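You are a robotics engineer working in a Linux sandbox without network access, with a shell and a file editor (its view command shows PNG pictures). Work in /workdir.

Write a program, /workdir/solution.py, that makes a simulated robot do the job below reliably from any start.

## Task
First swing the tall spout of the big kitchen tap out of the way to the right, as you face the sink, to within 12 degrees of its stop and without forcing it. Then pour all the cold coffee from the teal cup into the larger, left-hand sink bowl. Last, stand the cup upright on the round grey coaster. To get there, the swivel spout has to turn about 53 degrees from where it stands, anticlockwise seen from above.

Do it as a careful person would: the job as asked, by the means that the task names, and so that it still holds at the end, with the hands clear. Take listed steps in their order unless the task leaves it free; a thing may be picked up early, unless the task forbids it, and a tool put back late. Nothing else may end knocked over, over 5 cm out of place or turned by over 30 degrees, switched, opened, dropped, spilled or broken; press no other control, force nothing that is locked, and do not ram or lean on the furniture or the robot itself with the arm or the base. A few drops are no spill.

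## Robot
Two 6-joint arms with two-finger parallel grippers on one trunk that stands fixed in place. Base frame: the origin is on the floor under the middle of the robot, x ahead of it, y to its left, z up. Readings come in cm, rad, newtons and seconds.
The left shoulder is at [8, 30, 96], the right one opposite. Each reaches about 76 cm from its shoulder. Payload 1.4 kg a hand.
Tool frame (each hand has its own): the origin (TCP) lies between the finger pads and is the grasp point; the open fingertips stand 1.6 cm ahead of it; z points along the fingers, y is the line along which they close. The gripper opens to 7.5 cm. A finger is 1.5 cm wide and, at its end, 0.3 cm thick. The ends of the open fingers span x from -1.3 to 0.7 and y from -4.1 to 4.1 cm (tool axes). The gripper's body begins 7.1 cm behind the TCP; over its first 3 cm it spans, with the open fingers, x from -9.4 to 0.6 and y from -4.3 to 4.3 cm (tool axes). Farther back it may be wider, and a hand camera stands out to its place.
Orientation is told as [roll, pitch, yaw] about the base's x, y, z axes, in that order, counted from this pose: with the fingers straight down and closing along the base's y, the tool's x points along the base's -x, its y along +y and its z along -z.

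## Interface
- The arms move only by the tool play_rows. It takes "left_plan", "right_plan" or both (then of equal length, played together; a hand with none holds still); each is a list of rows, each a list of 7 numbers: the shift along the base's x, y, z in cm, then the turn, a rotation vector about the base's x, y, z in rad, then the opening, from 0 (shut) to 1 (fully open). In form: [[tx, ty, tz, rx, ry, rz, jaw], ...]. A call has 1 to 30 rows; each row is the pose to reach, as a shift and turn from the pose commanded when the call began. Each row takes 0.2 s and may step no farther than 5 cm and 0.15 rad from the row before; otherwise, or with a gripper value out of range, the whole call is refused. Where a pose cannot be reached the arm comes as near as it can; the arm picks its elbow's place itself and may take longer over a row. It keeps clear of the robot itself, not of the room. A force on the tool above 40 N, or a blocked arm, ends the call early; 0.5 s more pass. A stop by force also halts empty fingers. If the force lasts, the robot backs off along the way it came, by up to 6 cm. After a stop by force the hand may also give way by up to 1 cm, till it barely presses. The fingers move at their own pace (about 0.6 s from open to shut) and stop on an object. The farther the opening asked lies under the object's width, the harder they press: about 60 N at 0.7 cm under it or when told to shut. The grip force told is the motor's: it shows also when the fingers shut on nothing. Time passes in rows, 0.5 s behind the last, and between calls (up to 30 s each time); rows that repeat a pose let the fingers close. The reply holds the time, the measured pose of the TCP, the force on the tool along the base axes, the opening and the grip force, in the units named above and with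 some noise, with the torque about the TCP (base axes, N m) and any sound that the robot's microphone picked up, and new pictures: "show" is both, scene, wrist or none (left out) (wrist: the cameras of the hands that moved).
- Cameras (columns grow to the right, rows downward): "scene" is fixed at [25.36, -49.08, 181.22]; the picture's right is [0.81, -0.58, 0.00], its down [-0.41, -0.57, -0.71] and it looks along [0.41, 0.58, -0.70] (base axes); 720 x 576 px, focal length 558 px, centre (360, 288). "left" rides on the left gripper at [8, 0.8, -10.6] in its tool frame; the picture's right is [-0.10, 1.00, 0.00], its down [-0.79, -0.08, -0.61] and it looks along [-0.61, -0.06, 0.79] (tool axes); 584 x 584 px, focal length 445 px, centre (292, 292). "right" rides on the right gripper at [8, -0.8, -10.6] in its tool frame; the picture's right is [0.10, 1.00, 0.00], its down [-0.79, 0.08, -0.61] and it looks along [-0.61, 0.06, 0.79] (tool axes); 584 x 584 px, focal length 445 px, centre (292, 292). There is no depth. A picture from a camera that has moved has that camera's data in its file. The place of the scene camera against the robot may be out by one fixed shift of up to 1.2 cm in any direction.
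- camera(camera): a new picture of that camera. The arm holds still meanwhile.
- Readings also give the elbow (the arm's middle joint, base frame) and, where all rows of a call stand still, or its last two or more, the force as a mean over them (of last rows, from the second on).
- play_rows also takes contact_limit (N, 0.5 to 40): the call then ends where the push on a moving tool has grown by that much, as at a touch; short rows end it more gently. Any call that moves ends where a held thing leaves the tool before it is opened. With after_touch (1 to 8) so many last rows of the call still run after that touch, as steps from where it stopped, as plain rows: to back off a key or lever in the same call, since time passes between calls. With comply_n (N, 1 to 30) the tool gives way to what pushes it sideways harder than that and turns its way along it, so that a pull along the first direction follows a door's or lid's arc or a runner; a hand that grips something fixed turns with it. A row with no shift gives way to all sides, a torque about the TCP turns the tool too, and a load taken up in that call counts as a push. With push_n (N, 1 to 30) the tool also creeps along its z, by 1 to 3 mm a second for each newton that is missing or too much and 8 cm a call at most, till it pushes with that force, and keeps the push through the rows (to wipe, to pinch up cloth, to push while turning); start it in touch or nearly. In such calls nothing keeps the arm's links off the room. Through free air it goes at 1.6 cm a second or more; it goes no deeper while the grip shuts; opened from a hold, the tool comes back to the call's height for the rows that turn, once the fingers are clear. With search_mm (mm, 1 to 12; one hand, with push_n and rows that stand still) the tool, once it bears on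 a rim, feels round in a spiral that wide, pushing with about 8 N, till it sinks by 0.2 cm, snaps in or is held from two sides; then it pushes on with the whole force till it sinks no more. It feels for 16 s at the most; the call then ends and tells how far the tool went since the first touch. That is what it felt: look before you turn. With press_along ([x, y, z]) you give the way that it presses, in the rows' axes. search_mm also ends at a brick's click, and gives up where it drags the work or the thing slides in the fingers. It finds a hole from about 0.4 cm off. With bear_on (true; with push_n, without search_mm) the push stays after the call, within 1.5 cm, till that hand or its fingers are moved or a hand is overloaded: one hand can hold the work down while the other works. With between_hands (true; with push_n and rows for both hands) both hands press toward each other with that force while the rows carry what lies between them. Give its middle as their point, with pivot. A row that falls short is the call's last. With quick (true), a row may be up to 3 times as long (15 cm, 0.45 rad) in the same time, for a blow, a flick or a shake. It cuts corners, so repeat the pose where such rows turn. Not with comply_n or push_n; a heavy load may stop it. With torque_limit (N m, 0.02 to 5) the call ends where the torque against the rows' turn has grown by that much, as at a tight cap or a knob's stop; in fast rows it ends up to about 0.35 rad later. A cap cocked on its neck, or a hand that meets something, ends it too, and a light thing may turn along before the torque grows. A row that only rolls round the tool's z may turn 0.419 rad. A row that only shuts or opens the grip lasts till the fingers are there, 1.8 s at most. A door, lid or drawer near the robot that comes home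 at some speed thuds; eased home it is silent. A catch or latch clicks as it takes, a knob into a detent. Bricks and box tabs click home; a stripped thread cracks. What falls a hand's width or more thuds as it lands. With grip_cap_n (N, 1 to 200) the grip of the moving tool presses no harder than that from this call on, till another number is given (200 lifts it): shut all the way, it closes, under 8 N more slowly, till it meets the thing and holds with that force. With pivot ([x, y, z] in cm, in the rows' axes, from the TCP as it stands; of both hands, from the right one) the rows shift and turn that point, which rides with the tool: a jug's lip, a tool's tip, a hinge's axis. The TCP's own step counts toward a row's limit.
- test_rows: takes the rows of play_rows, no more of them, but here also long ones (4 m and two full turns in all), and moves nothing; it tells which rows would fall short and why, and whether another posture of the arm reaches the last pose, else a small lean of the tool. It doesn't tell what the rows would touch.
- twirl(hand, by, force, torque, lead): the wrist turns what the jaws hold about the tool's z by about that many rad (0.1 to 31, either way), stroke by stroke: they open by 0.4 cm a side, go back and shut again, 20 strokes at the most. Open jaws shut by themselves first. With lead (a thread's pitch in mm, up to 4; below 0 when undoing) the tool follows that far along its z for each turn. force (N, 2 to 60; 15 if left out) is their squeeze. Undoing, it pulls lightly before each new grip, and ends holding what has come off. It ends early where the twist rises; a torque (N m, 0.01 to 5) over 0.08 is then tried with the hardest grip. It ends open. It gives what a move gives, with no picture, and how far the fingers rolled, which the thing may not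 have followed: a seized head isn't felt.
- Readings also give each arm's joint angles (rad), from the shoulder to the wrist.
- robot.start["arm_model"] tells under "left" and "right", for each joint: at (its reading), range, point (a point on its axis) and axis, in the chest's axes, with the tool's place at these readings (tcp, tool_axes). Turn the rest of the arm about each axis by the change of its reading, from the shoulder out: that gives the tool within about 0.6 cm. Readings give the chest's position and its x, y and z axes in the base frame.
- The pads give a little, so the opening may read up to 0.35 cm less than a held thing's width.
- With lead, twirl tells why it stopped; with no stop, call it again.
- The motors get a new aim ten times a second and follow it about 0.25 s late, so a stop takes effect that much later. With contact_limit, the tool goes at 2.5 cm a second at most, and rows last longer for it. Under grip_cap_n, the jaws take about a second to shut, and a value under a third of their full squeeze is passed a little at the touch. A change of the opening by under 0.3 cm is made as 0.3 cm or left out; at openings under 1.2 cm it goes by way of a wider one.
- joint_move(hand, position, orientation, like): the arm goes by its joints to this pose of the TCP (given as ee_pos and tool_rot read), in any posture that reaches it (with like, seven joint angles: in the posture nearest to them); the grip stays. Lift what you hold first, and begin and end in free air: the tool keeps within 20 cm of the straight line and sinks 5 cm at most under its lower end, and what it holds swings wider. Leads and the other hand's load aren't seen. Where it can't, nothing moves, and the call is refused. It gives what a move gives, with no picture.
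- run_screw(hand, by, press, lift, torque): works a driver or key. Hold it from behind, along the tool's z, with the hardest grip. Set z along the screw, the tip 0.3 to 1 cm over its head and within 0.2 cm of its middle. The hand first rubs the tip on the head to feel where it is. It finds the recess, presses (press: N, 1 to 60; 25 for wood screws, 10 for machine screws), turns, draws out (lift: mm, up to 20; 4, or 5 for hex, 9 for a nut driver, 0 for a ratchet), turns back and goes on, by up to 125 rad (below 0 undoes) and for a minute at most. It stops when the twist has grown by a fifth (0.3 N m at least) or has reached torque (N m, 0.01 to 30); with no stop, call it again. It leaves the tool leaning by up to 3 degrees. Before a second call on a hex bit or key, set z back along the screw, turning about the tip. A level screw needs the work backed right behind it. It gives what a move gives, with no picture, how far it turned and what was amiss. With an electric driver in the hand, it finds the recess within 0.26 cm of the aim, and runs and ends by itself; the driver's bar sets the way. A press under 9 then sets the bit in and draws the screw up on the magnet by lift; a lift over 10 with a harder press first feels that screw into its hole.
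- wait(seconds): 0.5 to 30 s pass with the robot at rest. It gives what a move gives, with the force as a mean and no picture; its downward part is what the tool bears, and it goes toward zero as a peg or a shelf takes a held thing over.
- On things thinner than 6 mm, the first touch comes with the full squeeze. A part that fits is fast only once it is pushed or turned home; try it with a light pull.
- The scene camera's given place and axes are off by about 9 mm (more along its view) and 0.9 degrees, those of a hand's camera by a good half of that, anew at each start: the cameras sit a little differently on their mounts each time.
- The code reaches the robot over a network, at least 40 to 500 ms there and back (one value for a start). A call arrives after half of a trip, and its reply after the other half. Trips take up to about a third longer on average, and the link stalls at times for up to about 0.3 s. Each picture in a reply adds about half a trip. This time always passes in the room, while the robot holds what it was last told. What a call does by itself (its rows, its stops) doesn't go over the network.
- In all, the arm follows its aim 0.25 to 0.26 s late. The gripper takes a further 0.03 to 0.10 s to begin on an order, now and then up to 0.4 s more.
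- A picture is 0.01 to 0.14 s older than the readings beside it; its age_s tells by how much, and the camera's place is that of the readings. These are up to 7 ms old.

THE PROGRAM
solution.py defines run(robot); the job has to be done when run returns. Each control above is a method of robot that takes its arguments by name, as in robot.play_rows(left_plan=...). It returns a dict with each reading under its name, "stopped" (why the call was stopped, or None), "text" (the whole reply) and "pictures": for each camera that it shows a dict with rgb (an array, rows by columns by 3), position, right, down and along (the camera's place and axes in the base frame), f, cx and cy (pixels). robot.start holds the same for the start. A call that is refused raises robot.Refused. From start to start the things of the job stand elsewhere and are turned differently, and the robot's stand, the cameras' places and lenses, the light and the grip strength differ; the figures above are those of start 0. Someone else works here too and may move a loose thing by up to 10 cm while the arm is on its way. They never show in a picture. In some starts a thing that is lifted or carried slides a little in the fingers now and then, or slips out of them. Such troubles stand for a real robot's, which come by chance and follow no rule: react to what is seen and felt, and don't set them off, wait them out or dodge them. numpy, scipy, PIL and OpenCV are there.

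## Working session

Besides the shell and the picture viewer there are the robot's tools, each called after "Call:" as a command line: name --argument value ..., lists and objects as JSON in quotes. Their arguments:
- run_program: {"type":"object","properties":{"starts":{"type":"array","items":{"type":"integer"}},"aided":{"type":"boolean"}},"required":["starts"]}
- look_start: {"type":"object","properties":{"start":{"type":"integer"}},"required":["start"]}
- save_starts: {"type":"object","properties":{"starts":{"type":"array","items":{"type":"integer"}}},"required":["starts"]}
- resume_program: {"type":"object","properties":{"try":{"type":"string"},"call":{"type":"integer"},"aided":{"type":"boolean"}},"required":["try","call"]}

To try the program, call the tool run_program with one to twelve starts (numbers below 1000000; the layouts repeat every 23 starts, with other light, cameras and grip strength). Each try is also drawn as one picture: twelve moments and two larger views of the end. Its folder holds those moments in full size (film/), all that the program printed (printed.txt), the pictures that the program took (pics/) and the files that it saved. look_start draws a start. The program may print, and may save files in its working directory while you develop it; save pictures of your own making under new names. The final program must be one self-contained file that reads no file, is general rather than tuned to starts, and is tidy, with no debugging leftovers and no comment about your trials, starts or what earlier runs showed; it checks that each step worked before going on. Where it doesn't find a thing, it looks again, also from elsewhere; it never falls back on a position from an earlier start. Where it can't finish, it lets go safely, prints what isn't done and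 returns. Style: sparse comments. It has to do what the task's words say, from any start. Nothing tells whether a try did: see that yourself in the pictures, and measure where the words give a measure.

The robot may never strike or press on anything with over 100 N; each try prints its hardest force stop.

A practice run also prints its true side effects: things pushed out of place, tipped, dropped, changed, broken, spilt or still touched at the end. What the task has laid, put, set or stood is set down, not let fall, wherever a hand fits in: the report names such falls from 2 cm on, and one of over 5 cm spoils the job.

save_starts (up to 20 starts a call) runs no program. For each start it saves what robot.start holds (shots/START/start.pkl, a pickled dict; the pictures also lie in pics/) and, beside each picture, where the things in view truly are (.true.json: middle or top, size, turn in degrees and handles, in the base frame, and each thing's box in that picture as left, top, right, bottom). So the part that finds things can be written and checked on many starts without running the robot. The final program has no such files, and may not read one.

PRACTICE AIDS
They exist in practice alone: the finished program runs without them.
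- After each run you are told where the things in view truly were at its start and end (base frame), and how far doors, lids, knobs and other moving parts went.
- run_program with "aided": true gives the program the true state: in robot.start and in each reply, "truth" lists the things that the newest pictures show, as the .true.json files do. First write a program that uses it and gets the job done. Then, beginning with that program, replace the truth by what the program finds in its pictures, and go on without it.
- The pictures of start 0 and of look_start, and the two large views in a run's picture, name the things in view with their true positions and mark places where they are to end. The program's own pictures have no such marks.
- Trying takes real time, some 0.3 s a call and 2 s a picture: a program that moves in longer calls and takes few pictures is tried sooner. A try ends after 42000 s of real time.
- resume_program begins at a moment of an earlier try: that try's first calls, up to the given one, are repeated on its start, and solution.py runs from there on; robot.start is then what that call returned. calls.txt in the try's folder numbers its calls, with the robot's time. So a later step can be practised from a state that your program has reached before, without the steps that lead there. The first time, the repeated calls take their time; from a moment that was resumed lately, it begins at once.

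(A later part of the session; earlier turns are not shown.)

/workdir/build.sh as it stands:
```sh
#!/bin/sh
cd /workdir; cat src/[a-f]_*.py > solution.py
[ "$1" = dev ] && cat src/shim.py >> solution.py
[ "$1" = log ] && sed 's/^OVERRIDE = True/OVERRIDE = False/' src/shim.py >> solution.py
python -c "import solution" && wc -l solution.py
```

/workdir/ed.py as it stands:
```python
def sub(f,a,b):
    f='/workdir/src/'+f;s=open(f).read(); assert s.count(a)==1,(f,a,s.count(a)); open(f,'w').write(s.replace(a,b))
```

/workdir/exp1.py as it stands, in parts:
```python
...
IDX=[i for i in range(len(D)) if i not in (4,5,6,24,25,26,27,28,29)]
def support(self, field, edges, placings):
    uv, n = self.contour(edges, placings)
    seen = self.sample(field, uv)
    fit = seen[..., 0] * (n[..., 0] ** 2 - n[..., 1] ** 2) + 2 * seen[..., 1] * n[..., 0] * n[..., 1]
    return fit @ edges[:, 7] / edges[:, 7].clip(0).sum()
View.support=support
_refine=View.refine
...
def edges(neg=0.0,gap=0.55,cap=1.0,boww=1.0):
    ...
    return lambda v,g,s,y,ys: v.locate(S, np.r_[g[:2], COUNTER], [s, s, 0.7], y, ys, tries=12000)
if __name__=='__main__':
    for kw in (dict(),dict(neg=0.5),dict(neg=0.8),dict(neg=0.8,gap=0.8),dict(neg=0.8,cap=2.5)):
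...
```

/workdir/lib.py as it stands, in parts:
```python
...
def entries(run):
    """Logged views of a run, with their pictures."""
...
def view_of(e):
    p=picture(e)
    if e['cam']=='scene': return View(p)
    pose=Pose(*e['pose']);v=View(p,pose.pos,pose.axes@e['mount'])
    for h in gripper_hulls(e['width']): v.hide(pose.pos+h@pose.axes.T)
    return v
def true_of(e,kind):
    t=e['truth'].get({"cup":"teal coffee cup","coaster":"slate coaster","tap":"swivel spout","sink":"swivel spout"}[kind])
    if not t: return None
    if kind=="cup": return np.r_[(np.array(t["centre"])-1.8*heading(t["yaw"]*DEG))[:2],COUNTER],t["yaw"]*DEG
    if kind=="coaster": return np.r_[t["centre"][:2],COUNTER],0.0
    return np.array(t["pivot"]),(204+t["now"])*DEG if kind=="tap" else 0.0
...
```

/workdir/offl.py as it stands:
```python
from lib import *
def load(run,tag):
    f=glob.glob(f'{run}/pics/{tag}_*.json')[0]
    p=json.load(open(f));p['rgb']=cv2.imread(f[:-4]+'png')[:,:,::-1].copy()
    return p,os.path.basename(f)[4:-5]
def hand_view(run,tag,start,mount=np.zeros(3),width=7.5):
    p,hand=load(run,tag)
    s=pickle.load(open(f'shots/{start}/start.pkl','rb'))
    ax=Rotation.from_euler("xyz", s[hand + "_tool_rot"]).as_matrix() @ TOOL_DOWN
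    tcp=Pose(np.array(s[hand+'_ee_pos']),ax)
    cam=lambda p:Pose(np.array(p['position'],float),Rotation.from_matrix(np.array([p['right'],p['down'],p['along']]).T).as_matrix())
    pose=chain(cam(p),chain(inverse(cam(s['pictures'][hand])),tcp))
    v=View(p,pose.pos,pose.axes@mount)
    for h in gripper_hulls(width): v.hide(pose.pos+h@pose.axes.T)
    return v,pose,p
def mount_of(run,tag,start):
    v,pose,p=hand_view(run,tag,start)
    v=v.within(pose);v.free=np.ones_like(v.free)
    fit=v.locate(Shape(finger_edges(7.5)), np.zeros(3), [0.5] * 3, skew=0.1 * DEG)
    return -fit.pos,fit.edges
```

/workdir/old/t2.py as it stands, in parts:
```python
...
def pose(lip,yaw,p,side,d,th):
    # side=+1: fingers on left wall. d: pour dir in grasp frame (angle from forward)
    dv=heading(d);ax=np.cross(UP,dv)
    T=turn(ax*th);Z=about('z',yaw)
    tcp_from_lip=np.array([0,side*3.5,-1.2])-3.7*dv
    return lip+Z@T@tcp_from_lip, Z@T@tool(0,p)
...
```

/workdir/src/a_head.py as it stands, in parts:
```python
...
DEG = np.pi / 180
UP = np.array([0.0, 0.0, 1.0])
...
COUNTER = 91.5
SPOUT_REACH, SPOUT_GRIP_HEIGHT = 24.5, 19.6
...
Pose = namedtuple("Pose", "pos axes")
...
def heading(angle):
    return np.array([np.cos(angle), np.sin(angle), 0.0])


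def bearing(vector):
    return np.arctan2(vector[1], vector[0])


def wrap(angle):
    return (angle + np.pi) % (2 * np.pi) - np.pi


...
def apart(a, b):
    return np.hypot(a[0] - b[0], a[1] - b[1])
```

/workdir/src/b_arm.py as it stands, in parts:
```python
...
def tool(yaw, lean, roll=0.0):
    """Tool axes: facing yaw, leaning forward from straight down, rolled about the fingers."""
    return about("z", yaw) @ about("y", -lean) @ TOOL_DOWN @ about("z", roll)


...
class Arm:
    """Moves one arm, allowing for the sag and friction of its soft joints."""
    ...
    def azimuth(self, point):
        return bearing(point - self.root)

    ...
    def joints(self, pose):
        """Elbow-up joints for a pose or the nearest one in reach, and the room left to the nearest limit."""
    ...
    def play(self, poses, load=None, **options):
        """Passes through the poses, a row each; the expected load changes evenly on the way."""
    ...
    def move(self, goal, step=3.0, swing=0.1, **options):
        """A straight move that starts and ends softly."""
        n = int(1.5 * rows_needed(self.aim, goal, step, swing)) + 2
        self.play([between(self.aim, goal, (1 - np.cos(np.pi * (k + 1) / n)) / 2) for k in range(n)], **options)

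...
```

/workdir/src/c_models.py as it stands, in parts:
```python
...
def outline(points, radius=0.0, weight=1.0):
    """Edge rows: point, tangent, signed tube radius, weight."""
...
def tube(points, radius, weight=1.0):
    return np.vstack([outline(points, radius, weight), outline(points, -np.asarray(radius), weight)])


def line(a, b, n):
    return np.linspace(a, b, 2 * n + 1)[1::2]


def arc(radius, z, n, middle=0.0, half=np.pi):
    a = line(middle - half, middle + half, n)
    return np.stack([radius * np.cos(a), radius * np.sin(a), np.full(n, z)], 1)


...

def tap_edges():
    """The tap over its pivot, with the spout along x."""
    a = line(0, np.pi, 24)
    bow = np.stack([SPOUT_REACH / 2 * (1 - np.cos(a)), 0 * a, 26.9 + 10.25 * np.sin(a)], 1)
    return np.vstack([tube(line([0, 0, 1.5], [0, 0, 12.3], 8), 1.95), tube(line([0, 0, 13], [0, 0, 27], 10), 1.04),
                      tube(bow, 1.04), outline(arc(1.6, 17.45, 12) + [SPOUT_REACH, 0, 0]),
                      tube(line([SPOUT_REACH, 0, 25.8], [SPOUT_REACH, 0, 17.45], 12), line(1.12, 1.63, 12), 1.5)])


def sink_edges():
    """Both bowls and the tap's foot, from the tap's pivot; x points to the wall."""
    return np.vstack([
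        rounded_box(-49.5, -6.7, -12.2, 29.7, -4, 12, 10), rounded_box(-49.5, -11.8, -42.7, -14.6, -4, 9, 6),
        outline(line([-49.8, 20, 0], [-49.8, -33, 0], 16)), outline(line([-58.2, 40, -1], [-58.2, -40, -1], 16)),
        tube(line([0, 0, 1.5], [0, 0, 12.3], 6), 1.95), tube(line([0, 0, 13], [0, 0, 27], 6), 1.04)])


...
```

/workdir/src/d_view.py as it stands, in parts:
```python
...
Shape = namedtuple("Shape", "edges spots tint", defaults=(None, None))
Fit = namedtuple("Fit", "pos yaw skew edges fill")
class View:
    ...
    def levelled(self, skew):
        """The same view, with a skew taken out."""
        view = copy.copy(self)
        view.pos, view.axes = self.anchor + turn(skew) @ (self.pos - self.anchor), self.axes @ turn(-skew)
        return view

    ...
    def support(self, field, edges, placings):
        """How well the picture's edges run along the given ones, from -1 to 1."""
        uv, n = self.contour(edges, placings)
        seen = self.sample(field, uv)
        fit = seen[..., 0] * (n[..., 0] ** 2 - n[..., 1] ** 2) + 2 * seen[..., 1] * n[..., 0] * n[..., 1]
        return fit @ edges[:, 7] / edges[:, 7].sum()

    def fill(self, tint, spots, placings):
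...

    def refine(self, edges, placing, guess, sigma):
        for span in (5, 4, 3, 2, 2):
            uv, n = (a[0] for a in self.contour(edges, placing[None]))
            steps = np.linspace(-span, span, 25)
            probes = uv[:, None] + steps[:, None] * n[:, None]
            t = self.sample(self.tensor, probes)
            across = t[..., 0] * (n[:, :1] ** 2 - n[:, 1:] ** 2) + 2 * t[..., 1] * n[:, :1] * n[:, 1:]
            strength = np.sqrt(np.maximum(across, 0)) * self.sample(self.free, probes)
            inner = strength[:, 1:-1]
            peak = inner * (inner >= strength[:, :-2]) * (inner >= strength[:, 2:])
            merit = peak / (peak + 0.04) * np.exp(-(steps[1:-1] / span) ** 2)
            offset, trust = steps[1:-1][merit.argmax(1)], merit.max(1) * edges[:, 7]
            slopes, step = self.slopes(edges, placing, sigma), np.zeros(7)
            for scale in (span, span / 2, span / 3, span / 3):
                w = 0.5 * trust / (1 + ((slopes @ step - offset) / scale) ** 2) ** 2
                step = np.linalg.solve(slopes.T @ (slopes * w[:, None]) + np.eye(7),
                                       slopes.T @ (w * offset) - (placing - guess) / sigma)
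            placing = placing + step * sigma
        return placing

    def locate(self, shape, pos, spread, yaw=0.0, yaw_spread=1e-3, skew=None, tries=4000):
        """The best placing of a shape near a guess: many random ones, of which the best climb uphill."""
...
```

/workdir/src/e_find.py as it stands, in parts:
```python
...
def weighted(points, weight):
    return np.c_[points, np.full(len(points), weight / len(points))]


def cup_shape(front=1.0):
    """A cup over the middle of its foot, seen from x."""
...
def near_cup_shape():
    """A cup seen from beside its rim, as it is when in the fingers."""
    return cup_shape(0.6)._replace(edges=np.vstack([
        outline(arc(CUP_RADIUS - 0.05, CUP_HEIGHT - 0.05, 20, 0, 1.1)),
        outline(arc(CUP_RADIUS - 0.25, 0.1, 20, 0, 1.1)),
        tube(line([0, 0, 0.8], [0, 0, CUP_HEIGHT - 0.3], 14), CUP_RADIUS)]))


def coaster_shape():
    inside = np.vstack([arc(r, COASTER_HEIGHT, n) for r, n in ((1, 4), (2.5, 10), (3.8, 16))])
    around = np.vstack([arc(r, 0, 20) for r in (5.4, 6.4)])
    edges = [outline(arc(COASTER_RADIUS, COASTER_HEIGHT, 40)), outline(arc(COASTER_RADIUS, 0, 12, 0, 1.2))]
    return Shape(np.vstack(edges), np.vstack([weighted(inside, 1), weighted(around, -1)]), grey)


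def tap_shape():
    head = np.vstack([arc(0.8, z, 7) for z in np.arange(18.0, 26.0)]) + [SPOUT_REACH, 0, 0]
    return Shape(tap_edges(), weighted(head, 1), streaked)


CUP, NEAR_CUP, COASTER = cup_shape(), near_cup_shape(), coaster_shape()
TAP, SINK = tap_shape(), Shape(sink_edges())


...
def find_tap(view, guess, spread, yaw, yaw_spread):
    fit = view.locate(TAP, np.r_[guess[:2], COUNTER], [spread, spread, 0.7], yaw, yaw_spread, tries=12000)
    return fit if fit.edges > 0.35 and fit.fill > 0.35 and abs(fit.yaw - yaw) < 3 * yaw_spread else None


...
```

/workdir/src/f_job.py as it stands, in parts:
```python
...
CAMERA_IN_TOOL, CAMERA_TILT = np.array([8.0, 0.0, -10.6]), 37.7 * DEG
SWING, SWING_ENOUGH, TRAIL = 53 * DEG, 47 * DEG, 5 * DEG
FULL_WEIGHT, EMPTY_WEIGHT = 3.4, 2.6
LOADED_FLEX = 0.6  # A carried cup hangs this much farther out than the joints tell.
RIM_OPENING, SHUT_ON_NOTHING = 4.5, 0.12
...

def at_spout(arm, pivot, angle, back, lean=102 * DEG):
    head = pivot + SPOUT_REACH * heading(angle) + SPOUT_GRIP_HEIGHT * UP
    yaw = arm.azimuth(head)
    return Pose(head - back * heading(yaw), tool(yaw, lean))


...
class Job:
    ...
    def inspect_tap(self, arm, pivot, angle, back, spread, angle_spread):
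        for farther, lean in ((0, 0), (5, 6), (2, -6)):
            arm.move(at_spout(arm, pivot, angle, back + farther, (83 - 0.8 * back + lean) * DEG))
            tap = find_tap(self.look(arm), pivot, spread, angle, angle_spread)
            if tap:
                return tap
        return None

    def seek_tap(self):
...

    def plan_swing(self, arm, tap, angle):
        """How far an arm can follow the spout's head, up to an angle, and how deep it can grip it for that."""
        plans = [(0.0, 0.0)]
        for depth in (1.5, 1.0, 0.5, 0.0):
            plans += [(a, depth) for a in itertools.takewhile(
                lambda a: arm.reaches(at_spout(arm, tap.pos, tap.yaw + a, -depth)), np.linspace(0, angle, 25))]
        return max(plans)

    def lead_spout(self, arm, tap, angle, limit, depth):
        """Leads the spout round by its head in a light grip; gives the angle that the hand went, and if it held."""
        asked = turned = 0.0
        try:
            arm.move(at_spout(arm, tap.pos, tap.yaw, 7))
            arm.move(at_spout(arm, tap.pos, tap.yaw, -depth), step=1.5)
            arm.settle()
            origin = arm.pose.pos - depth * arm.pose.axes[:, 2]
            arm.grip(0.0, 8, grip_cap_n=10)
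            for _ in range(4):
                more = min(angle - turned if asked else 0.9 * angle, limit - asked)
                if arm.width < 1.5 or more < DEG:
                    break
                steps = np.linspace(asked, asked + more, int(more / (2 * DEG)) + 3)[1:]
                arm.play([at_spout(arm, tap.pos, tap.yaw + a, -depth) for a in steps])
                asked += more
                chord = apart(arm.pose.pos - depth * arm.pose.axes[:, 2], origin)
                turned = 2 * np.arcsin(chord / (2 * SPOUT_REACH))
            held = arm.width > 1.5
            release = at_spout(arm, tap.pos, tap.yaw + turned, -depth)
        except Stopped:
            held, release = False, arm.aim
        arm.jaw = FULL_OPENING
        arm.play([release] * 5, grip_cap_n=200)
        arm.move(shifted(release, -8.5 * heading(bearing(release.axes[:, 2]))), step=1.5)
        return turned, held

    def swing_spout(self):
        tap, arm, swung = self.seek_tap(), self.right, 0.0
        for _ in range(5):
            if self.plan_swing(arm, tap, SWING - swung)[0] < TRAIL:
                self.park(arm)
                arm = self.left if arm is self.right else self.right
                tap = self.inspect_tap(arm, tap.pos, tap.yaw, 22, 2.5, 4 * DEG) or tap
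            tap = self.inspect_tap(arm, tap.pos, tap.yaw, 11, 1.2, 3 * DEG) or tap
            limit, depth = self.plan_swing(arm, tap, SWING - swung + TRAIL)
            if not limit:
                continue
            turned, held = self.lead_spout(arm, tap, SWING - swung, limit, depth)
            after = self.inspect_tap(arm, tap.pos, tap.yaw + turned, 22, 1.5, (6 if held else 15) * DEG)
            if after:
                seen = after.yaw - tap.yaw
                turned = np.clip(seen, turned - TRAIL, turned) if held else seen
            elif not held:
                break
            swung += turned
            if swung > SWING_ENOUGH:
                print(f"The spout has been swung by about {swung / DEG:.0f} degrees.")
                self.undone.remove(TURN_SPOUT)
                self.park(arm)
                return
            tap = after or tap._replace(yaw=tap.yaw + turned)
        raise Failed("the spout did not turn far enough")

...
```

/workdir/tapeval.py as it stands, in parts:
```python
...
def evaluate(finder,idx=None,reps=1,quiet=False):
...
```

```bash
cd /workdir && cat > exp2.py <<'EOF'
from exp1 import *
def edges2(neg=0.6,gap=0.5,cap=2.5,collar=0.0,top=0.0):
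    rows=[edges(neg,gap,cap)]
    if collar: rows.append(outline(arc(1.9,12.3,6,0,1.0),weight=collar))
    if top:
        a=np.array([105,118,131])*DEG
        p=np.stack([SPOUT_REACH / 2 * (1 - np.cos(a)), 0 * a, 26.9 + 10.25 * np.sin(a)], 1)
        r=outline(p,1.04,top);r[:,3:6]=[0,1,0];r[:,6]=SGN*1.04
        rows.append(r)
    return np.vstack(rows)
SGN=1
def mk2(seeds=1,**kw):
    S=TAP._replace(edges=edges2(**kw))
    def f(v,g,s,y,ys):
        a=v.locate(S, np.r_[g[:2], COUNTER], [s, s, 0.7], y, ys, tries=12000)
        if seeds>1:
            b=v.locate(S, np.r_[a.pos[:2], COUNTER], [s/2, s/2, 0.7], a.yaw, ys/2, tries=6000)
            a=max((a,b),key=lambda f:f.edges+0.3*f.fill)
        return a
    return f
if __name__=='__main__':
    for kw in (dict(),dict(gap=0.4),dict(collar=2),dict(collar=2,seeds=2)):
        print(kw);evaluate(mk2(**kw),IDX,reps=2,quiet=True)
EOF
time python exp2.py
```

```text
{}
far 186 depth -0.20±0.63 max 5.4 >1.3: 3 lat ±0.47 pivot 0.92 yaw ±1.4 edges min 0.43 fill min 0.38 t 0.5
near 100 depth 0.12±0.47 max 2.0 >1.3: 1 lat ±0.36 pivot 0.77 yaw ±1.2 edges min 0.47 fill min 0.46 t 0.5
edge-on 26 depth 0.67±2.25 max 9.5 >1.3: 8 lat ±0.47 pivot 1.58 yaw ±1.0 edges min 0.43 fill min 0.45 t 0.5
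{'gap': 0.4}
far 186 depth -0.26±0.59 max 4.4 >1.3: 2 lat ±0.51 pivot 0.93 yaw ±1.3 edges min 0.38 fill min 0.38 t 0.5
near 100 depth 0.11±0.52 max 2.5 >1.3: 3 lat ±0.37 pivot 0.77 yaw ±1.2 edges min 0.42 fill min 0.46 t 0.5
edge-on 26 depth 0.78±2.24 max 8.3 >1.3: 7 lat ±0.46 pivot 1.64 yaw ±1.2 edges min 0.36 fill min 0.45 t 0.5
{'collar': 2}
far 186 depth -0.11±0.57 max 3.9 >1.3: 4 lat ±0.50 pivot 0.88 yaw ±1.3 edges min 0.39 fill min 0.57 t 0.5
near 100 depth -0.01±0.40 max 1.0 >1.3: 0 lat ±0.37 pivot 0.73 yaw ±1.2 edges min 0.44 fill min 0.46 t 0.5
edge-on 26 depth 0.73±1.93 max 5.5 >1.3: 8 lat ±0.48 pivot 1.55 yaw ±1.3 edges min 0.43 fill min 0.47 t 0.5
{'collar': 2, 'seeds': 2}
far 186 depth -0.12±0.54 max 3.9 >1.3: 2 lat ±0.46 pivot 0.84 yaw ±1.2 edges min 0.41 fill min 0.57 t 0.9
near 100 depth -0.03±0.40 max 0.8 >1.3: 0 lat ±0.36 pivot 0.73 yaw ±1.2 edges min 0.46 fill min 0.46 t 0.9
edge-on 26 depth 0.75±2.00 max 5.5 >1.3: 9 lat ±0.48 pivot 1.60 yaw ±1.2 edges min 0.44 fill min 0.46 t 0.9
real	6m44.562s
user	12m49.673s
sys	0m29.628s
```

```bash
cd /workdir && for r in runs/011_start4[6-9] runs/011_start5[0-2] runs/010_start21 runs/010_start11; do echo $r; grep -E "lead_spout" $r/full.txt | sed 's/swing_spout\///; s/ trim.*//' | cut -c1-150 | head -8; done | awk '{print}' | grep -E "runs|lead_spout (left|right)" | head -50
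```

```text
runs/011_start46
   12 t25 lead_spout right [ 67.1 -12.5 110.1] err [-0.11  0.06 -0.35] [-0.1  0.4  0.2] w 7.51 F [-1.1, 0.1, 1.5]
   13 t28 lead_spout right [ 74.4 -10.4 110.1] err [-0.08  0.08  0.2 ] [ 0.  -0.1  0.2] w 7.51 F [-6.6, -1.3, -1.5]
   15 t40 lead_spout right [ 79.8 -29.6 110.1] err [-0.11  0.3   0.55] [-0.1 -0.4  1. ] w 3.08 F [-9.8, 0.3, 0.7]
   16 t42 lead_spout right [ 81.4 -31.3 110.1] err [-0.02  0.16  0.6 ] [-0.1 -0.1  0.5] w 3.06 F [-3.0, 0.3, 0.9]
   17 t44 lead_spout right [ 81.3 -31.3 110.1] err [0.   0.12 0.65] [-0.1 -0.3  0.5] w 7.51 F [-2.0, 0.6, 0.7]
   18 t47 lead_spout right [ 72.9 -31.1 110.1] err [ 0.11  0.08 -0.73] [-0.1  0.8  0.3] w 7.51 F [5.8, -0.2, 0.2]
runs/011_start47
   11 t23 lead_spout right [ 57.5 -12.7 110.4] err [-0.05  0.14 -0.38] [-0.4  0.7  0.2] w 7.49 F [2.8, 0.7, 2.2]
   12 t26 lead_spout right [ 65.6 -10.  110.4] err [-0.04  0.15  0.03] [-0.1 -0.1  0.1] w 7.49 F [-5.3, -1.2, -0.6]
   14 t37 lead_spout right [ 70.  -29.8 110.4] err [-0.03  1.15 -0.2 ] [-0.   0.6  2.3] w 3.07 F [-4.8, 1.4, -0.1]
   15 t39 lead_spout right [ 72.1 -32.4 110.4] err [-0.07  1.19 -0.17] [-0.   0.5  2.2] w 3.02 F [-12.5, 0.7, 0.0]
   16 t41 lead_spout right [ 71.4 -31.6 110.4] err [ 0.1   0.19 -0.79] [-0.1  1.   0.4] w 7.46 F [5.6, -0.3, -0.8]
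   17 t44 lead_spout right [ 62.9 -31.4 110.4] err [-0.03  0.15 -0.38] [-0.1  0.5  0.4] w 7.46 F [4.4, -0.3, -1.0]
runs/011_start48
   11 t24 lead_spout right [ 57.  -17.4 111.2] err [-0.1   0.04 -0.4 ] [-0.3  0.7  0.1] w 7.49 F [0.8, -0.6, 1.8]
   12 t27 lead_spout right [ 65.2 -15.3 111.2] err [ 0.03  0.07 -0.01] [-0.  -0.3 -0. ] w 7.49 F [-4.7, -1.4, -0.6]
   14 t39 lead_spout right [ 69.4 -35.2 111.2] err [-0.02  1.26 -0.16] [0.7 0.3 2.4] w 3.01 F [-6.8, 2.7, -0.3]
   15 t41 lead_spout right [ 71.6 -37.9 111.2] err [ 0.05  1.09 -0.12] [0.7 0.2 2. ] w 2.97 F [-6.9, 3.5, 0.4]
   16 t43 lead_spout right [ 70.9 -37.1 111.2] err [ 0.22  0.21 -0.75] [-0.1  0.8  0.7] w 7.46 F [6.2, -1.0, 0.2]
   17 t46 lead_spout right [ 62.4 -36.2 111.2] err [ 0.04  0.09 -0.42] [-0.1  0.6  0.5] w 7.46 F [6.9, -1.1, -0.1]
runs/011_start49
   12 t21 lead_spout right [ 67.1 -12.8 111. ] err [-0.07  0.19 -0.19] [-0.1  0.2  0.1] w 7.5 F [-0.7, 0.2, 1.2]
   13 t23 lead_spout right [ 73.8 -10.9 111. ] err [-0.07  0.22  0.18] [-0.  -0.3  0.1] w 7.5 F [-3.7, -1.3, -0.3]
   15 t34 lead_spout right [ 77.9 -30.2 111. ] err [-0.01  1.52  0.07] [-0.   0.   2.8] w 3.2 F [-7.7, 0.7, -0.4]
   16 t36 lead_spout right [ 80.2 -33.  111. ] err [-0.05  1.47  0.1 ] [-0.1 -0.   2.6] w 3.18 F [-9.8, 1.0, 0.2]
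   17 t38 lead_spout right [ 79.3 -32.  111. ] err [ 0.19  0.22 -1.4 ] [0.1 1.3 0.8] w 7.46 F [8.9, -0.2, -0.2]
   18 t41 lead_spout right [ 70.8 -31.8 111. ] err [ 0.08  0.22 -0.69] [0.2 0.6 0.7] w 7.46 F [5.1, -0.2, -0.2]
runs/011_start50
   12 t28 lead_spout right [ 57.5  10.2 112.3] err [-0.03 -0.   -0.36] [-0.6  0.5 -0.1] w 7.5 F [-0.9, 0.2, 2.5]
   13 t32 lead_spout right [ 64.2  15.4 112.3] err [ 0.   -0.13  0.39] [ 0.1 -0.5 -0.2] w 7.5 F [-7.7, -6.1, -1.7]
   15 t43 lead_spout right [ 69.3  -4.2 112.3] err [-0.4   0.71  0.29] [-0.  -0.1  1.8] w 3.05 F [-8.1, -3.1, 0.4]
   16 t45 lead_spout right [ 71.5  -6.6 112.3] err [-0.39  0.74  0.3 ] [-0.  -0.4  1.8] w 3.0 F [-8.8, -2.9, 0.9]
   17 t48 lead_spout right [ 70.8  -5.9 112.3] err [ 0.02  0.1  -1.01] [-0.3  0.8  0.7] w 7.5 F [5.7, 2.5, -0.4]
   18 t51 lead_spout right [ 62.8  -8.8 112.3] err [ 0.11  0.16 -0.44] [-0.2  0.7  0.4] w 7.5 F [4.6, 1.8, 0.6]
runs/011_start51
   11 t22 lead_spout right [ 62.  -12.4 111.2] err [-0.09  0.04 -0.39] [-0.3  0.6  0. ] w 7.49 F [-0.8, 1.0, 2.5]
   12 t25 lead_spout right [ 70.1  -9.8 111.2] err [ 0.   -0.02  0.13] [ 0.  -0.4  0. ] w 7.49 F [-6.3, -1.8, -1.2]
   14 t37 lead_spout right [ 75.  -29.5 111.2] err [-0.06  0.79 -0.05] [-0.   0.3  1.6] w 3.0 F [-8.0, 0.2, 0.2]
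   15 t39 lead_spout right [ 77.  -31.9 111.2] err [-0.04  0.74 -0.01] [0.  0.2 1.1] w 2.96 F [-10.0, 0.6, -0.1]
   16 t41 lead_spout right [ 76.5 -31.3 111.2] err [ 0.08  0.21 -1.13] [-0.1  1.1  0.4] w 7.49 F [6.7, -0.9, -0.2]
   17 t44 lead_spout right [ 68.  -31.2 111.2] err [-0.02  0.23 -0.46] [-0.1  0.3  0.4] w 7.49 F [5.0, 0.2, 0.6]
runs/011_start52
   11 t20 lead_spout right [ 62.  -12.7 111.3] err [-0.12  0.05 -0.39] [-0.3  0.5  0.2] w 7.5 F [-0.5, 0.7, 2.0]
   12 t23 lead_spout right [ 70.2 -10.2 111.3] err [-0.    0.01  0.16] [-0.1 -0.3  0.1] w 7.5 F [-6.5, -1.9, -1.1]
   14 t34 lead_spout right [ 74.9 -29.8 111.3] err [-0.08  1.21  0.13] [-0.1  0.   2. ] w 2.94 F [-10.2, 1.5, -0.2]
   15 t36 lead_spout right [ 77.2 -32.5 111.3] err [0.   1.05 0.19] [-0.1  0.1  2. ] w 2.94 F [-7.8, 0.4, 0.1]
   16 t38 lead_spout right [ 76.5 -31.7 111.3] err [ 0.2   0.24 -1.17] [-0.1  1.1  0.6] w 7.5 F [6.3, -1.0, -0.7]
   17 t41 lead_spout right [ 68.  -31.5 111.3] err [ 0.03  0.19 -0.51] [-0.1  0.5  0.5] w 7.5 F [5.4, 0.2, -0.2]
runs/010_start21
```

```bash
cd /workdir && python - <<'EOF'
from ed import sub
sub('c_models.py','''def tap_edges():
    """The tap over its pivot, with the spout along x."""
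    a = line(0, np.pi, 24)
    bow = np.stack([SPOUT_REACH / 2 * (1 - np.cos(a)), 0 * a, 26.9 + 10.25 * np.sin(a)], 1)
    return np.vstack([tube(line([0, 0, 1.5], [0, 0, 12.3], 8), 1.95), tube(line([0, 0, 13], [0, 0, 27], 10), 1.04),
                      tube(bow, 1.04), outline(arc(1.6, 17.45, 12) + [SPOUT_REACH, 0, 0]),
                      tube(line([SPOUT_REACH, 0, 25.8], [SPOUT_REACH, 0, 17.45], 12), line(1.12, 1.63, 12), 1.5)])
''','''def tap_edges(gap):
    """The tap over its pivot, with the spout along x.

    Streaks on the chrome look like its outline, so lines a gap outside the outline count against a fit.
    """
    a = line(0, np.pi, 24)
    bow = np.stack([SPOUT_REACH / 2 * (1 - np.cos(a)), 0 * a, 26.9 + 10.25 * np.sin(a)], 1)
    foot, stem = line([0, 0, 1.5], [0, 0, 12.3], 8), line([0, 0, 13], [0, 0, 27], 10)
    head, flare = line([SPOUT_REACH, 0, 25.8], [SPOUT_REACH, 0, 17.45], 12), line(1.12, 1.63, 12)
    tubes = [tube(foot, 1.95), tube(stem, 1.04), tube(bow, 1.04), tube(head, flare, 1.5)]
    ends = [outline(arc(1.6, 17.45, 12) + [SPOUT_REACH, 0, 0], weight=2.5), outline(arc(1.9, 12.3, 6, 0, 1), weight=2)]
    outside = [tube(foot[::2], 1.95 + 1.5 * gap, -1.2), tube(stem[::2], 1.04 + 1.5 * gap, -1.2),
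               tube(bow[1::2], 1.04 + 1.2 * gap, -1.2), tube(head, flare + gap, -0.9)]
    return np.vstack(tubes + ends + outside)
''')
sub('d_view.py','''        return fit @ edges[:, 7] / edges[:, 7].sum()
''','''        return fit @ edges[:, 7] / edges[:, 7].clip(0).sum()
''')
sub('d_view.py','''    def refine(self, edges, placing, guess, sigma):
''','''    def refine(self, edges, placing, guess, sigma):
        edges = edges[edges[:, 7] > 0]
''')
sub('e_find.py','''def tap_shape():
    head = np.vstack([arc(0.8, z, 7) for z in np.arange(18.0, 26.0)]) + [SPOUT_REACH, 0, 0]
    return Shape(tap_edges(), weighted(head, 1), streaked)


CUP, NEAR_CUP, COASTER = cup_shape(), near_cup_shape(), coaster_shape()
TAP, SINK = tap_shape(), Shape(sink_edges())
''','''def tap_shape(gap):
    head = np.vstack([arc(0.8, z, 7) for z in np.arange(18.0, 26.0)]) + [SPOUT_REACH, 0, 0]
    return Shape(tap_edges(gap), weighted(head, 1), streaked)


CUP, NEAR_CUP, COASTER, SINK = cup_shape(), near_cup_shape(), coaster_shape(), Shape(sink_edges())
''')
sub('e_find.py','''    fit = view.locate(TAP, np.r_[guess[:2], COUNTER], [spread, spread, 0.7], yaw, yaw_spread, tries=12000)
    return fit if fit.edges > 0.35 and fit.fill > 0.35 and abs(fit.yaw - yaw) < 3 * yaw_spread else None
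''','''    shape = tap_shape(max(0.5, 3.5 * np.linalg.norm(guess - view.pos) / view.f))
    rough = view.locate(shape, np.r_[guess[:2], COUNTER], [spread, spread, 0.7], yaw, yaw_spread, tries=12000)
    again = view.locate(shape, np.r_[rough.pos[:2], COUNTER], [spread / 2, spread / 2, 0.7], rough.yaw, 2 * DEG)
    fit = max(rough, again, key=lambda fit: fit.edges + 0.3 * fit.fill)
    return fit if fit.edges > 0.3 and fit.fill > 0.35 and abs(fit.yaw - yaw) < 3 * yaw_spread else None
''')
EOF
cat > scenetap.py <<'EOF'
import os
os.environ['OMP_NUM_THREADS']=os.environ['OPENBLAS_NUM_THREADS']='1'
from offl import *
cv2.setNumThreads(1)
import multiprocessing as mp
S=[]
for r in sorted(glob.glob('runs/0*_start*')):
    if not os.path.exists(r+'/log.pkl') or r.startswith(('runs/014','runs/003','runs/004')): continue
    for e in entries(r):
        if any(c[0]=='tap' for c in e['calls']) and e['cam']=='scene': S.append(e)
def one(e):
    v=view_of(e);sink=Fit(*[c for c in e['calls'] if c[0]=='sink'][0][3]);P,Y=true_of(e,'tap')
    old=Fit(*[c for c in e['calls'] if c[0]=='tap'][0][3])
    f=find_tap(v,sink.pos,1.5,sink.yaw+np.pi,18*DEG)
    return '%s old %s %.1f %.2f/%.2f'%(e['name'],(old.pos-P).round(1),wrap(old.yaw-Y)/DEG,old.edges,old.fill),f and (f.pos-P,wrap(f.yaw-Y)/DEG,f.edges,f.fill)
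with mp.Pool(2) as P: R=P.map(one,S)
for a,f in R:
    if not f or abs(f[1])>3 or f[2]<0.4 or np.linalg.norm(f[0])>3.5: print(a,f and 'new %s %.1f %.2f/%.2f'%(f[0].round(1),*f[1:]))
A=np.array([np.r_[f] if 0 else np.r_[f[0],f[1:]] for a,f in R if f]);print(len(R),len(A),A.mean(0),A.std(0),A.min(0))
EOF
time python scenetap.py
```

```text
009/9#7 old [-4.1  0.2 -0. ] -0.8 0.59/0.72 new [-3.8 -0.1 -0.2] -0.7 0.54/0.72
012/67#7 old [ 4.1 -2.5 -0.1] 0.9 0.62/0.82 new [ 4.  -2.5 -0.1] 0.9 0.48/0.82
45 45 [-0.13 -0.01  0.06  0.31  0.52  0.69] [1.5  1.26 0.27 0.77 0.06 0.06] [-3.76 -2.51 -0.64 -2.62  0.4   0.59]
real	0m22.002s
user	0m39.246s
sys	0m1.192s
```

```bash
cd /workdir && cat > scenetap2.py <<'EOF'
import os
os.environ['OMP_NUM_THREADS']=os.environ['OPENBLAS_NUM_THREADS']='1'
from offl import *
cv2.setNumThreads(1)
import multiprocessing as mp
S=[]
for r in sorted(glob.glob('runs/0*_start*')):
    if not os.path.exists(r+'/log.pkl') or r.startswith(('runs/014','runs/003','runs/004')): continue
    L=[e for e in entries(r) if e['cam']=='scene']
    if len(L)>1 and any(c[0]=='tap' for c in L[0]['calls']) and L[1]['truth']['swivel spout']['now']>0: S.append(L[:2])
def one(a):
    e,e2=a;r=np.random.default_rng(e['n']+len(e['name']))
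    sink=Fit(*[c for c in e['calls'] if c[0]=='sink'][0][3])
    f=find_tap(view_of(e),sink.pos,1.5,sink.yaw+np.pi,18*DEG)
    Y=true_of(e2,'tap')[1];v=view_of(e2)
    g=find_tap(v.levelled(f.skew),f.pos,0.5,Y+r.normal(0,8*DEG),12*DEG)
    return e['name'],g and ((g.yaw-f.yaw-Y+169*DEG)/DEG,apart(g.pos,f.pos),g.edges,g.fill)
with mp.Pool(2) as P: R=P.map(one,S)
for a,f in R:
    if not f or abs(f[0])>2.5 or f[2]<0.4: print(a,f and np.round(f,2))
A=np.array([f for a,f in R if f]);print(len(R),len(A),A.mean(0),A.std(0),A.min(0))
EOF
time python scenetap2.py
```

```text
009/12#6 None
009/14#6 None
009/5#6 None
010/16#7 [3.6  0.03 0.49 0.76]
010/17#6 [-0.62  0.04  0.39  0.73]
010/20#6 None
011/52#6 None
011/54#6 None
012/67#7 [3.4  0.1  0.42 0.75]
42 36 [-0.08  0.1   0.47  0.61] [1.39 0.06 0.04 0.14] [-2.02  0.02  0.39  0.37]
real	0m41.940s
user	1m10.888s
sys	0m2.568s
```

```bash
cd /workdir && python - <<'EOF'
from ed import sub
sub('f_job.py','''def at_spout(arm, pivot, angle, back, lean=102 * DEG):
    head = pivot + SPOUT_REACH * heading(angle) + SPOUT_GRIP_HEIGHT * UP
    yaw = arm.azimuth(head)
    return Pose(head - back * heading(yaw), tool(yaw, lean))
''','''def spout_head(pivot, angle):
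    return pivot + SPOUT_REACH * heading(angle) + SPOUT_GRIP_HEIGHT * UP


def at_spout(arm, pivot, angle, back):
    head = spout_head(pivot, angle)
    yaw = arm.azimuth(head)
    return Pose(head - back * heading(yaw), tool(yaw, 102 * DEG))


def facing_spout(arm, pivot, angle, back, lean):
    """A pose that shows the spout from a little to its side, as its distance can't be told end-on."""
    head = spout_head(pivot, angle)
    straight = wrap(arm.azimuth(head) - angle + np.pi)
    asides = np.array([26, 30, 34, 38, 42, -26, -30, -34, -38, -42]) * DEG
    yaws = angle - np.pi + np.r_[sorted(asides, key=lambda aside: abs(aside - straight)), straight]
    poses = [Pose(head - back * heading(yaw), tool(yaw, lean)) for yaw in yaws]
    return next(filter(arm.reaches, poses), poses[-1])
''')
sub('f_job.py','''            arm.move(at_spout(arm, pivot, angle, back + farther, (83 - 0.8 * back + lean) * DEG))
''','''            arm.move(facing_spout(arm, pivot, angle, back + farther, (83 - 0.8 * back + lean) * DEG))
''')
sub('f_job.py','''    def plan_swing(self''','''    def measure_tap(self, arm, tap):
        """Looks at the spout from close by till two looks in a row agree."""
        for _ in range(4):
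            last, tap = tap, self.inspect_tap(arm, tap.pos, tap.yaw, 11, 1.5, 3 * DEG) or tap
            if apart(spout_head(last.pos, last.yaw), spout_head(tap.pos, tap.yaw)) < 1.3:
                break
        return tap

    def plan_swing(self''')
sub('f_job.py','''            arm.move(at_spout(arm, tap.pos, tap.yaw, -depth), step=1.5)
''','''            arm.move(at_spout(arm, tap.pos, tap.yaw, -depth), step=1.5, contact_limit=SPOUT_FORCE)
''')
sub('f_job.py','''                arm.play([at_spout(arm, tap.pos, tap.yaw + a, -depth) for a in steps])
''','''                arm.play([at_spout(arm, tap.pos, tap.yaw + a, -depth) for a in steps], contact_limit=SPOUT_FORCE)
''')
sub('f_job.py','''SWING, SWING_ENOUGH, TRAIL = 53 * DEG, 47 * DEG, 5 * DEG
''','''SWING, SWING_ENOUGH, TRAIL = 53 * DEG, 47 * DEG, 5 * DEG
SPOUT_FORCE = 20
''')
sub('f_job.py','''        tap, arm, swung = self.seek_tap(), self.right, 0.0
        for _ in range(5):
''','''        tap, arm, start, swung = self.seek_tap(), self.right, None, 0.0
        for _ in range(5):
''')
sub('f_job.py','''            tap = self.inspect_tap(arm, tap.pos, tap.yaw, 11, 1.2, 3 * DEG) or tap
''','''            tap = self.measure_tap(arm, tap)
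            start = tap.yaw if start is None else start
''')
sub('f_job.py','''            if after:
                seen = after.yaw - tap.yaw
                turned = np.clip(seen, turned - TRAIL, turned) if held else seen
            elif not held:
                break
            swung += turned
''','''            swung += turned
            if after:
                swung = np.clip(after.yaw - start, swung - TRAIL, swung) if held else after.yaw - start
            elif not held:
                break
''')
EOF
./build.sh log; cat > tf.py <<'EOF'
from lib import *
class R: start=pickle.load(open('shots/68/start.pkl','rb'))
for P in ([92.5,-15.3],[97.5,-15.3],[97.5,-20.3],[87.5,-20.3],[87.5,9.7]):
  P=np.r_[P,91.5]
  for hand in ('right','left'):
    arm=Arm(R,hand);out=[]
    if hand=='left' and P[1]<0: continue
    for ang in (169,195,220):
      for back in (22,11):
        p=facing_spout(arm,P,ang*DEG,back,(83-.8*back)*DEG);q,room=arm.joints(p)
        out.append('%d/%d: %s off%.0f q4=%.0f room%.2f'%(ang,back,p.pos[:2].round(),wrap(bearing(p.axes[:,2])-ang*DEG+np.pi)/DEG,q[4]/DEG,room))
    print(P,hand,*out,sep='\n   ')
EOF
python tf.py
```

```text
1236 solution.py
[ 92.5 -15.3  91.5]
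   right
   169/22: [ 48. -18.] off30 q4=3 room1.19
   169/11: [ 58. -14.] off30 q4=3 room1.13
   195/22: [ 47. -17.] off-26 q4=-35 room0.90
   195/11: [ 58. -20.] off-26 q4=-29 room1.00
   220/22: [ 52. -30.] off-42 q4=-2 room1.21
   220/11: [ 63. -31.] off-42 q4=-2 room1.02
[ 97.5 -15.3  91.5]
   right
   169/22: [ 52. -16.] off26 q4=-2 room1.18
   169/11: [ 63. -13.] off26 q4=-2 room0.88
   195/22: [ 52. -17.] off-26 q4=-32 room0.95
   195/11: [ 63. -20.] off-26 q4=-27 room0.86
   220/22: [ 57. -30.] off-42 q4=-2 room1.08
   220/11: [ 68. -31.] off-42 q4=-2 room0.72
[ 97.5 -20.3  91.5]
   right
   169/22: [ 52. -21.] off26 q4=6 room1.21
   169/11: [ 63. -18.] off26 q4=5 room0.95
   195/22: [ 52. -22.] off-26 q4=-25 room1.07
   195/11: [ 63. -25.] off-26 q4=-21 room0.94
   220/22: [ 57. -35.] off-42 q4=5 room1.06
   220/11: [ 68. -36.] off-42 q4=4 room0.70
[ 87.5 -20.3  91.5]
   right
   169/22: [ 42. -21.] off26 q4=2 room1.01
   169/11: [ 53. -18.] off26 q4=2 room1.15
   195/22: [ 42. -22.] off-26 q4=-31 room0.97
   195/11: [ 53. -25.] off-26 q4=-24 room1.09
   220/22: [ 47. -35.] off-42 q4=7 room1.12
   220/11: [ 58. -36.] off-42 q4=6 room1.23
[87.5  9.7 91.5]
   right
   169/22: [45.  3.] off42 q4=-12 room1.06
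   169/11: [54.  9.] off42 q4=-10 room0.71
   195/22: [ 47. -11.] off26 q4=21 room1.15
   195/11: [56. -4.] off26 q4=17 room1.02
   220/22: [ 47. -11.] off-26 q4=-13 room1.20
   220/11: [58. -9.] off-26 q4=-11 room1.03
[87.5  9.7 91.5]
   left
   169/22: [46. 28.] off-26 q4=-42 room0.77
   169/11: [55. 21.] off-26 q4=-35 room0.89
   195/22: [44. 12.] off-38 q4=4 room1.13
   195/11: [54.  8.] off-38 q4=3 room1.21
   220/22: [47. -5.] off-42 q4=44 room0.59
   220/11: [58. -6.] off-42 q4=40 room0.31
```

```bash
cd /workdir && python - <<'EOF'
from ed import sub
sub('f_job.py','''            held, release = False, arm.aim
''','''            held, release, turned = False, arm.aim, wrap(bearing(arm.pose.pos - tap.pos) - tap.yaw)
''')
EOF
./build.sh log
```

```text
1236 solution.py
```

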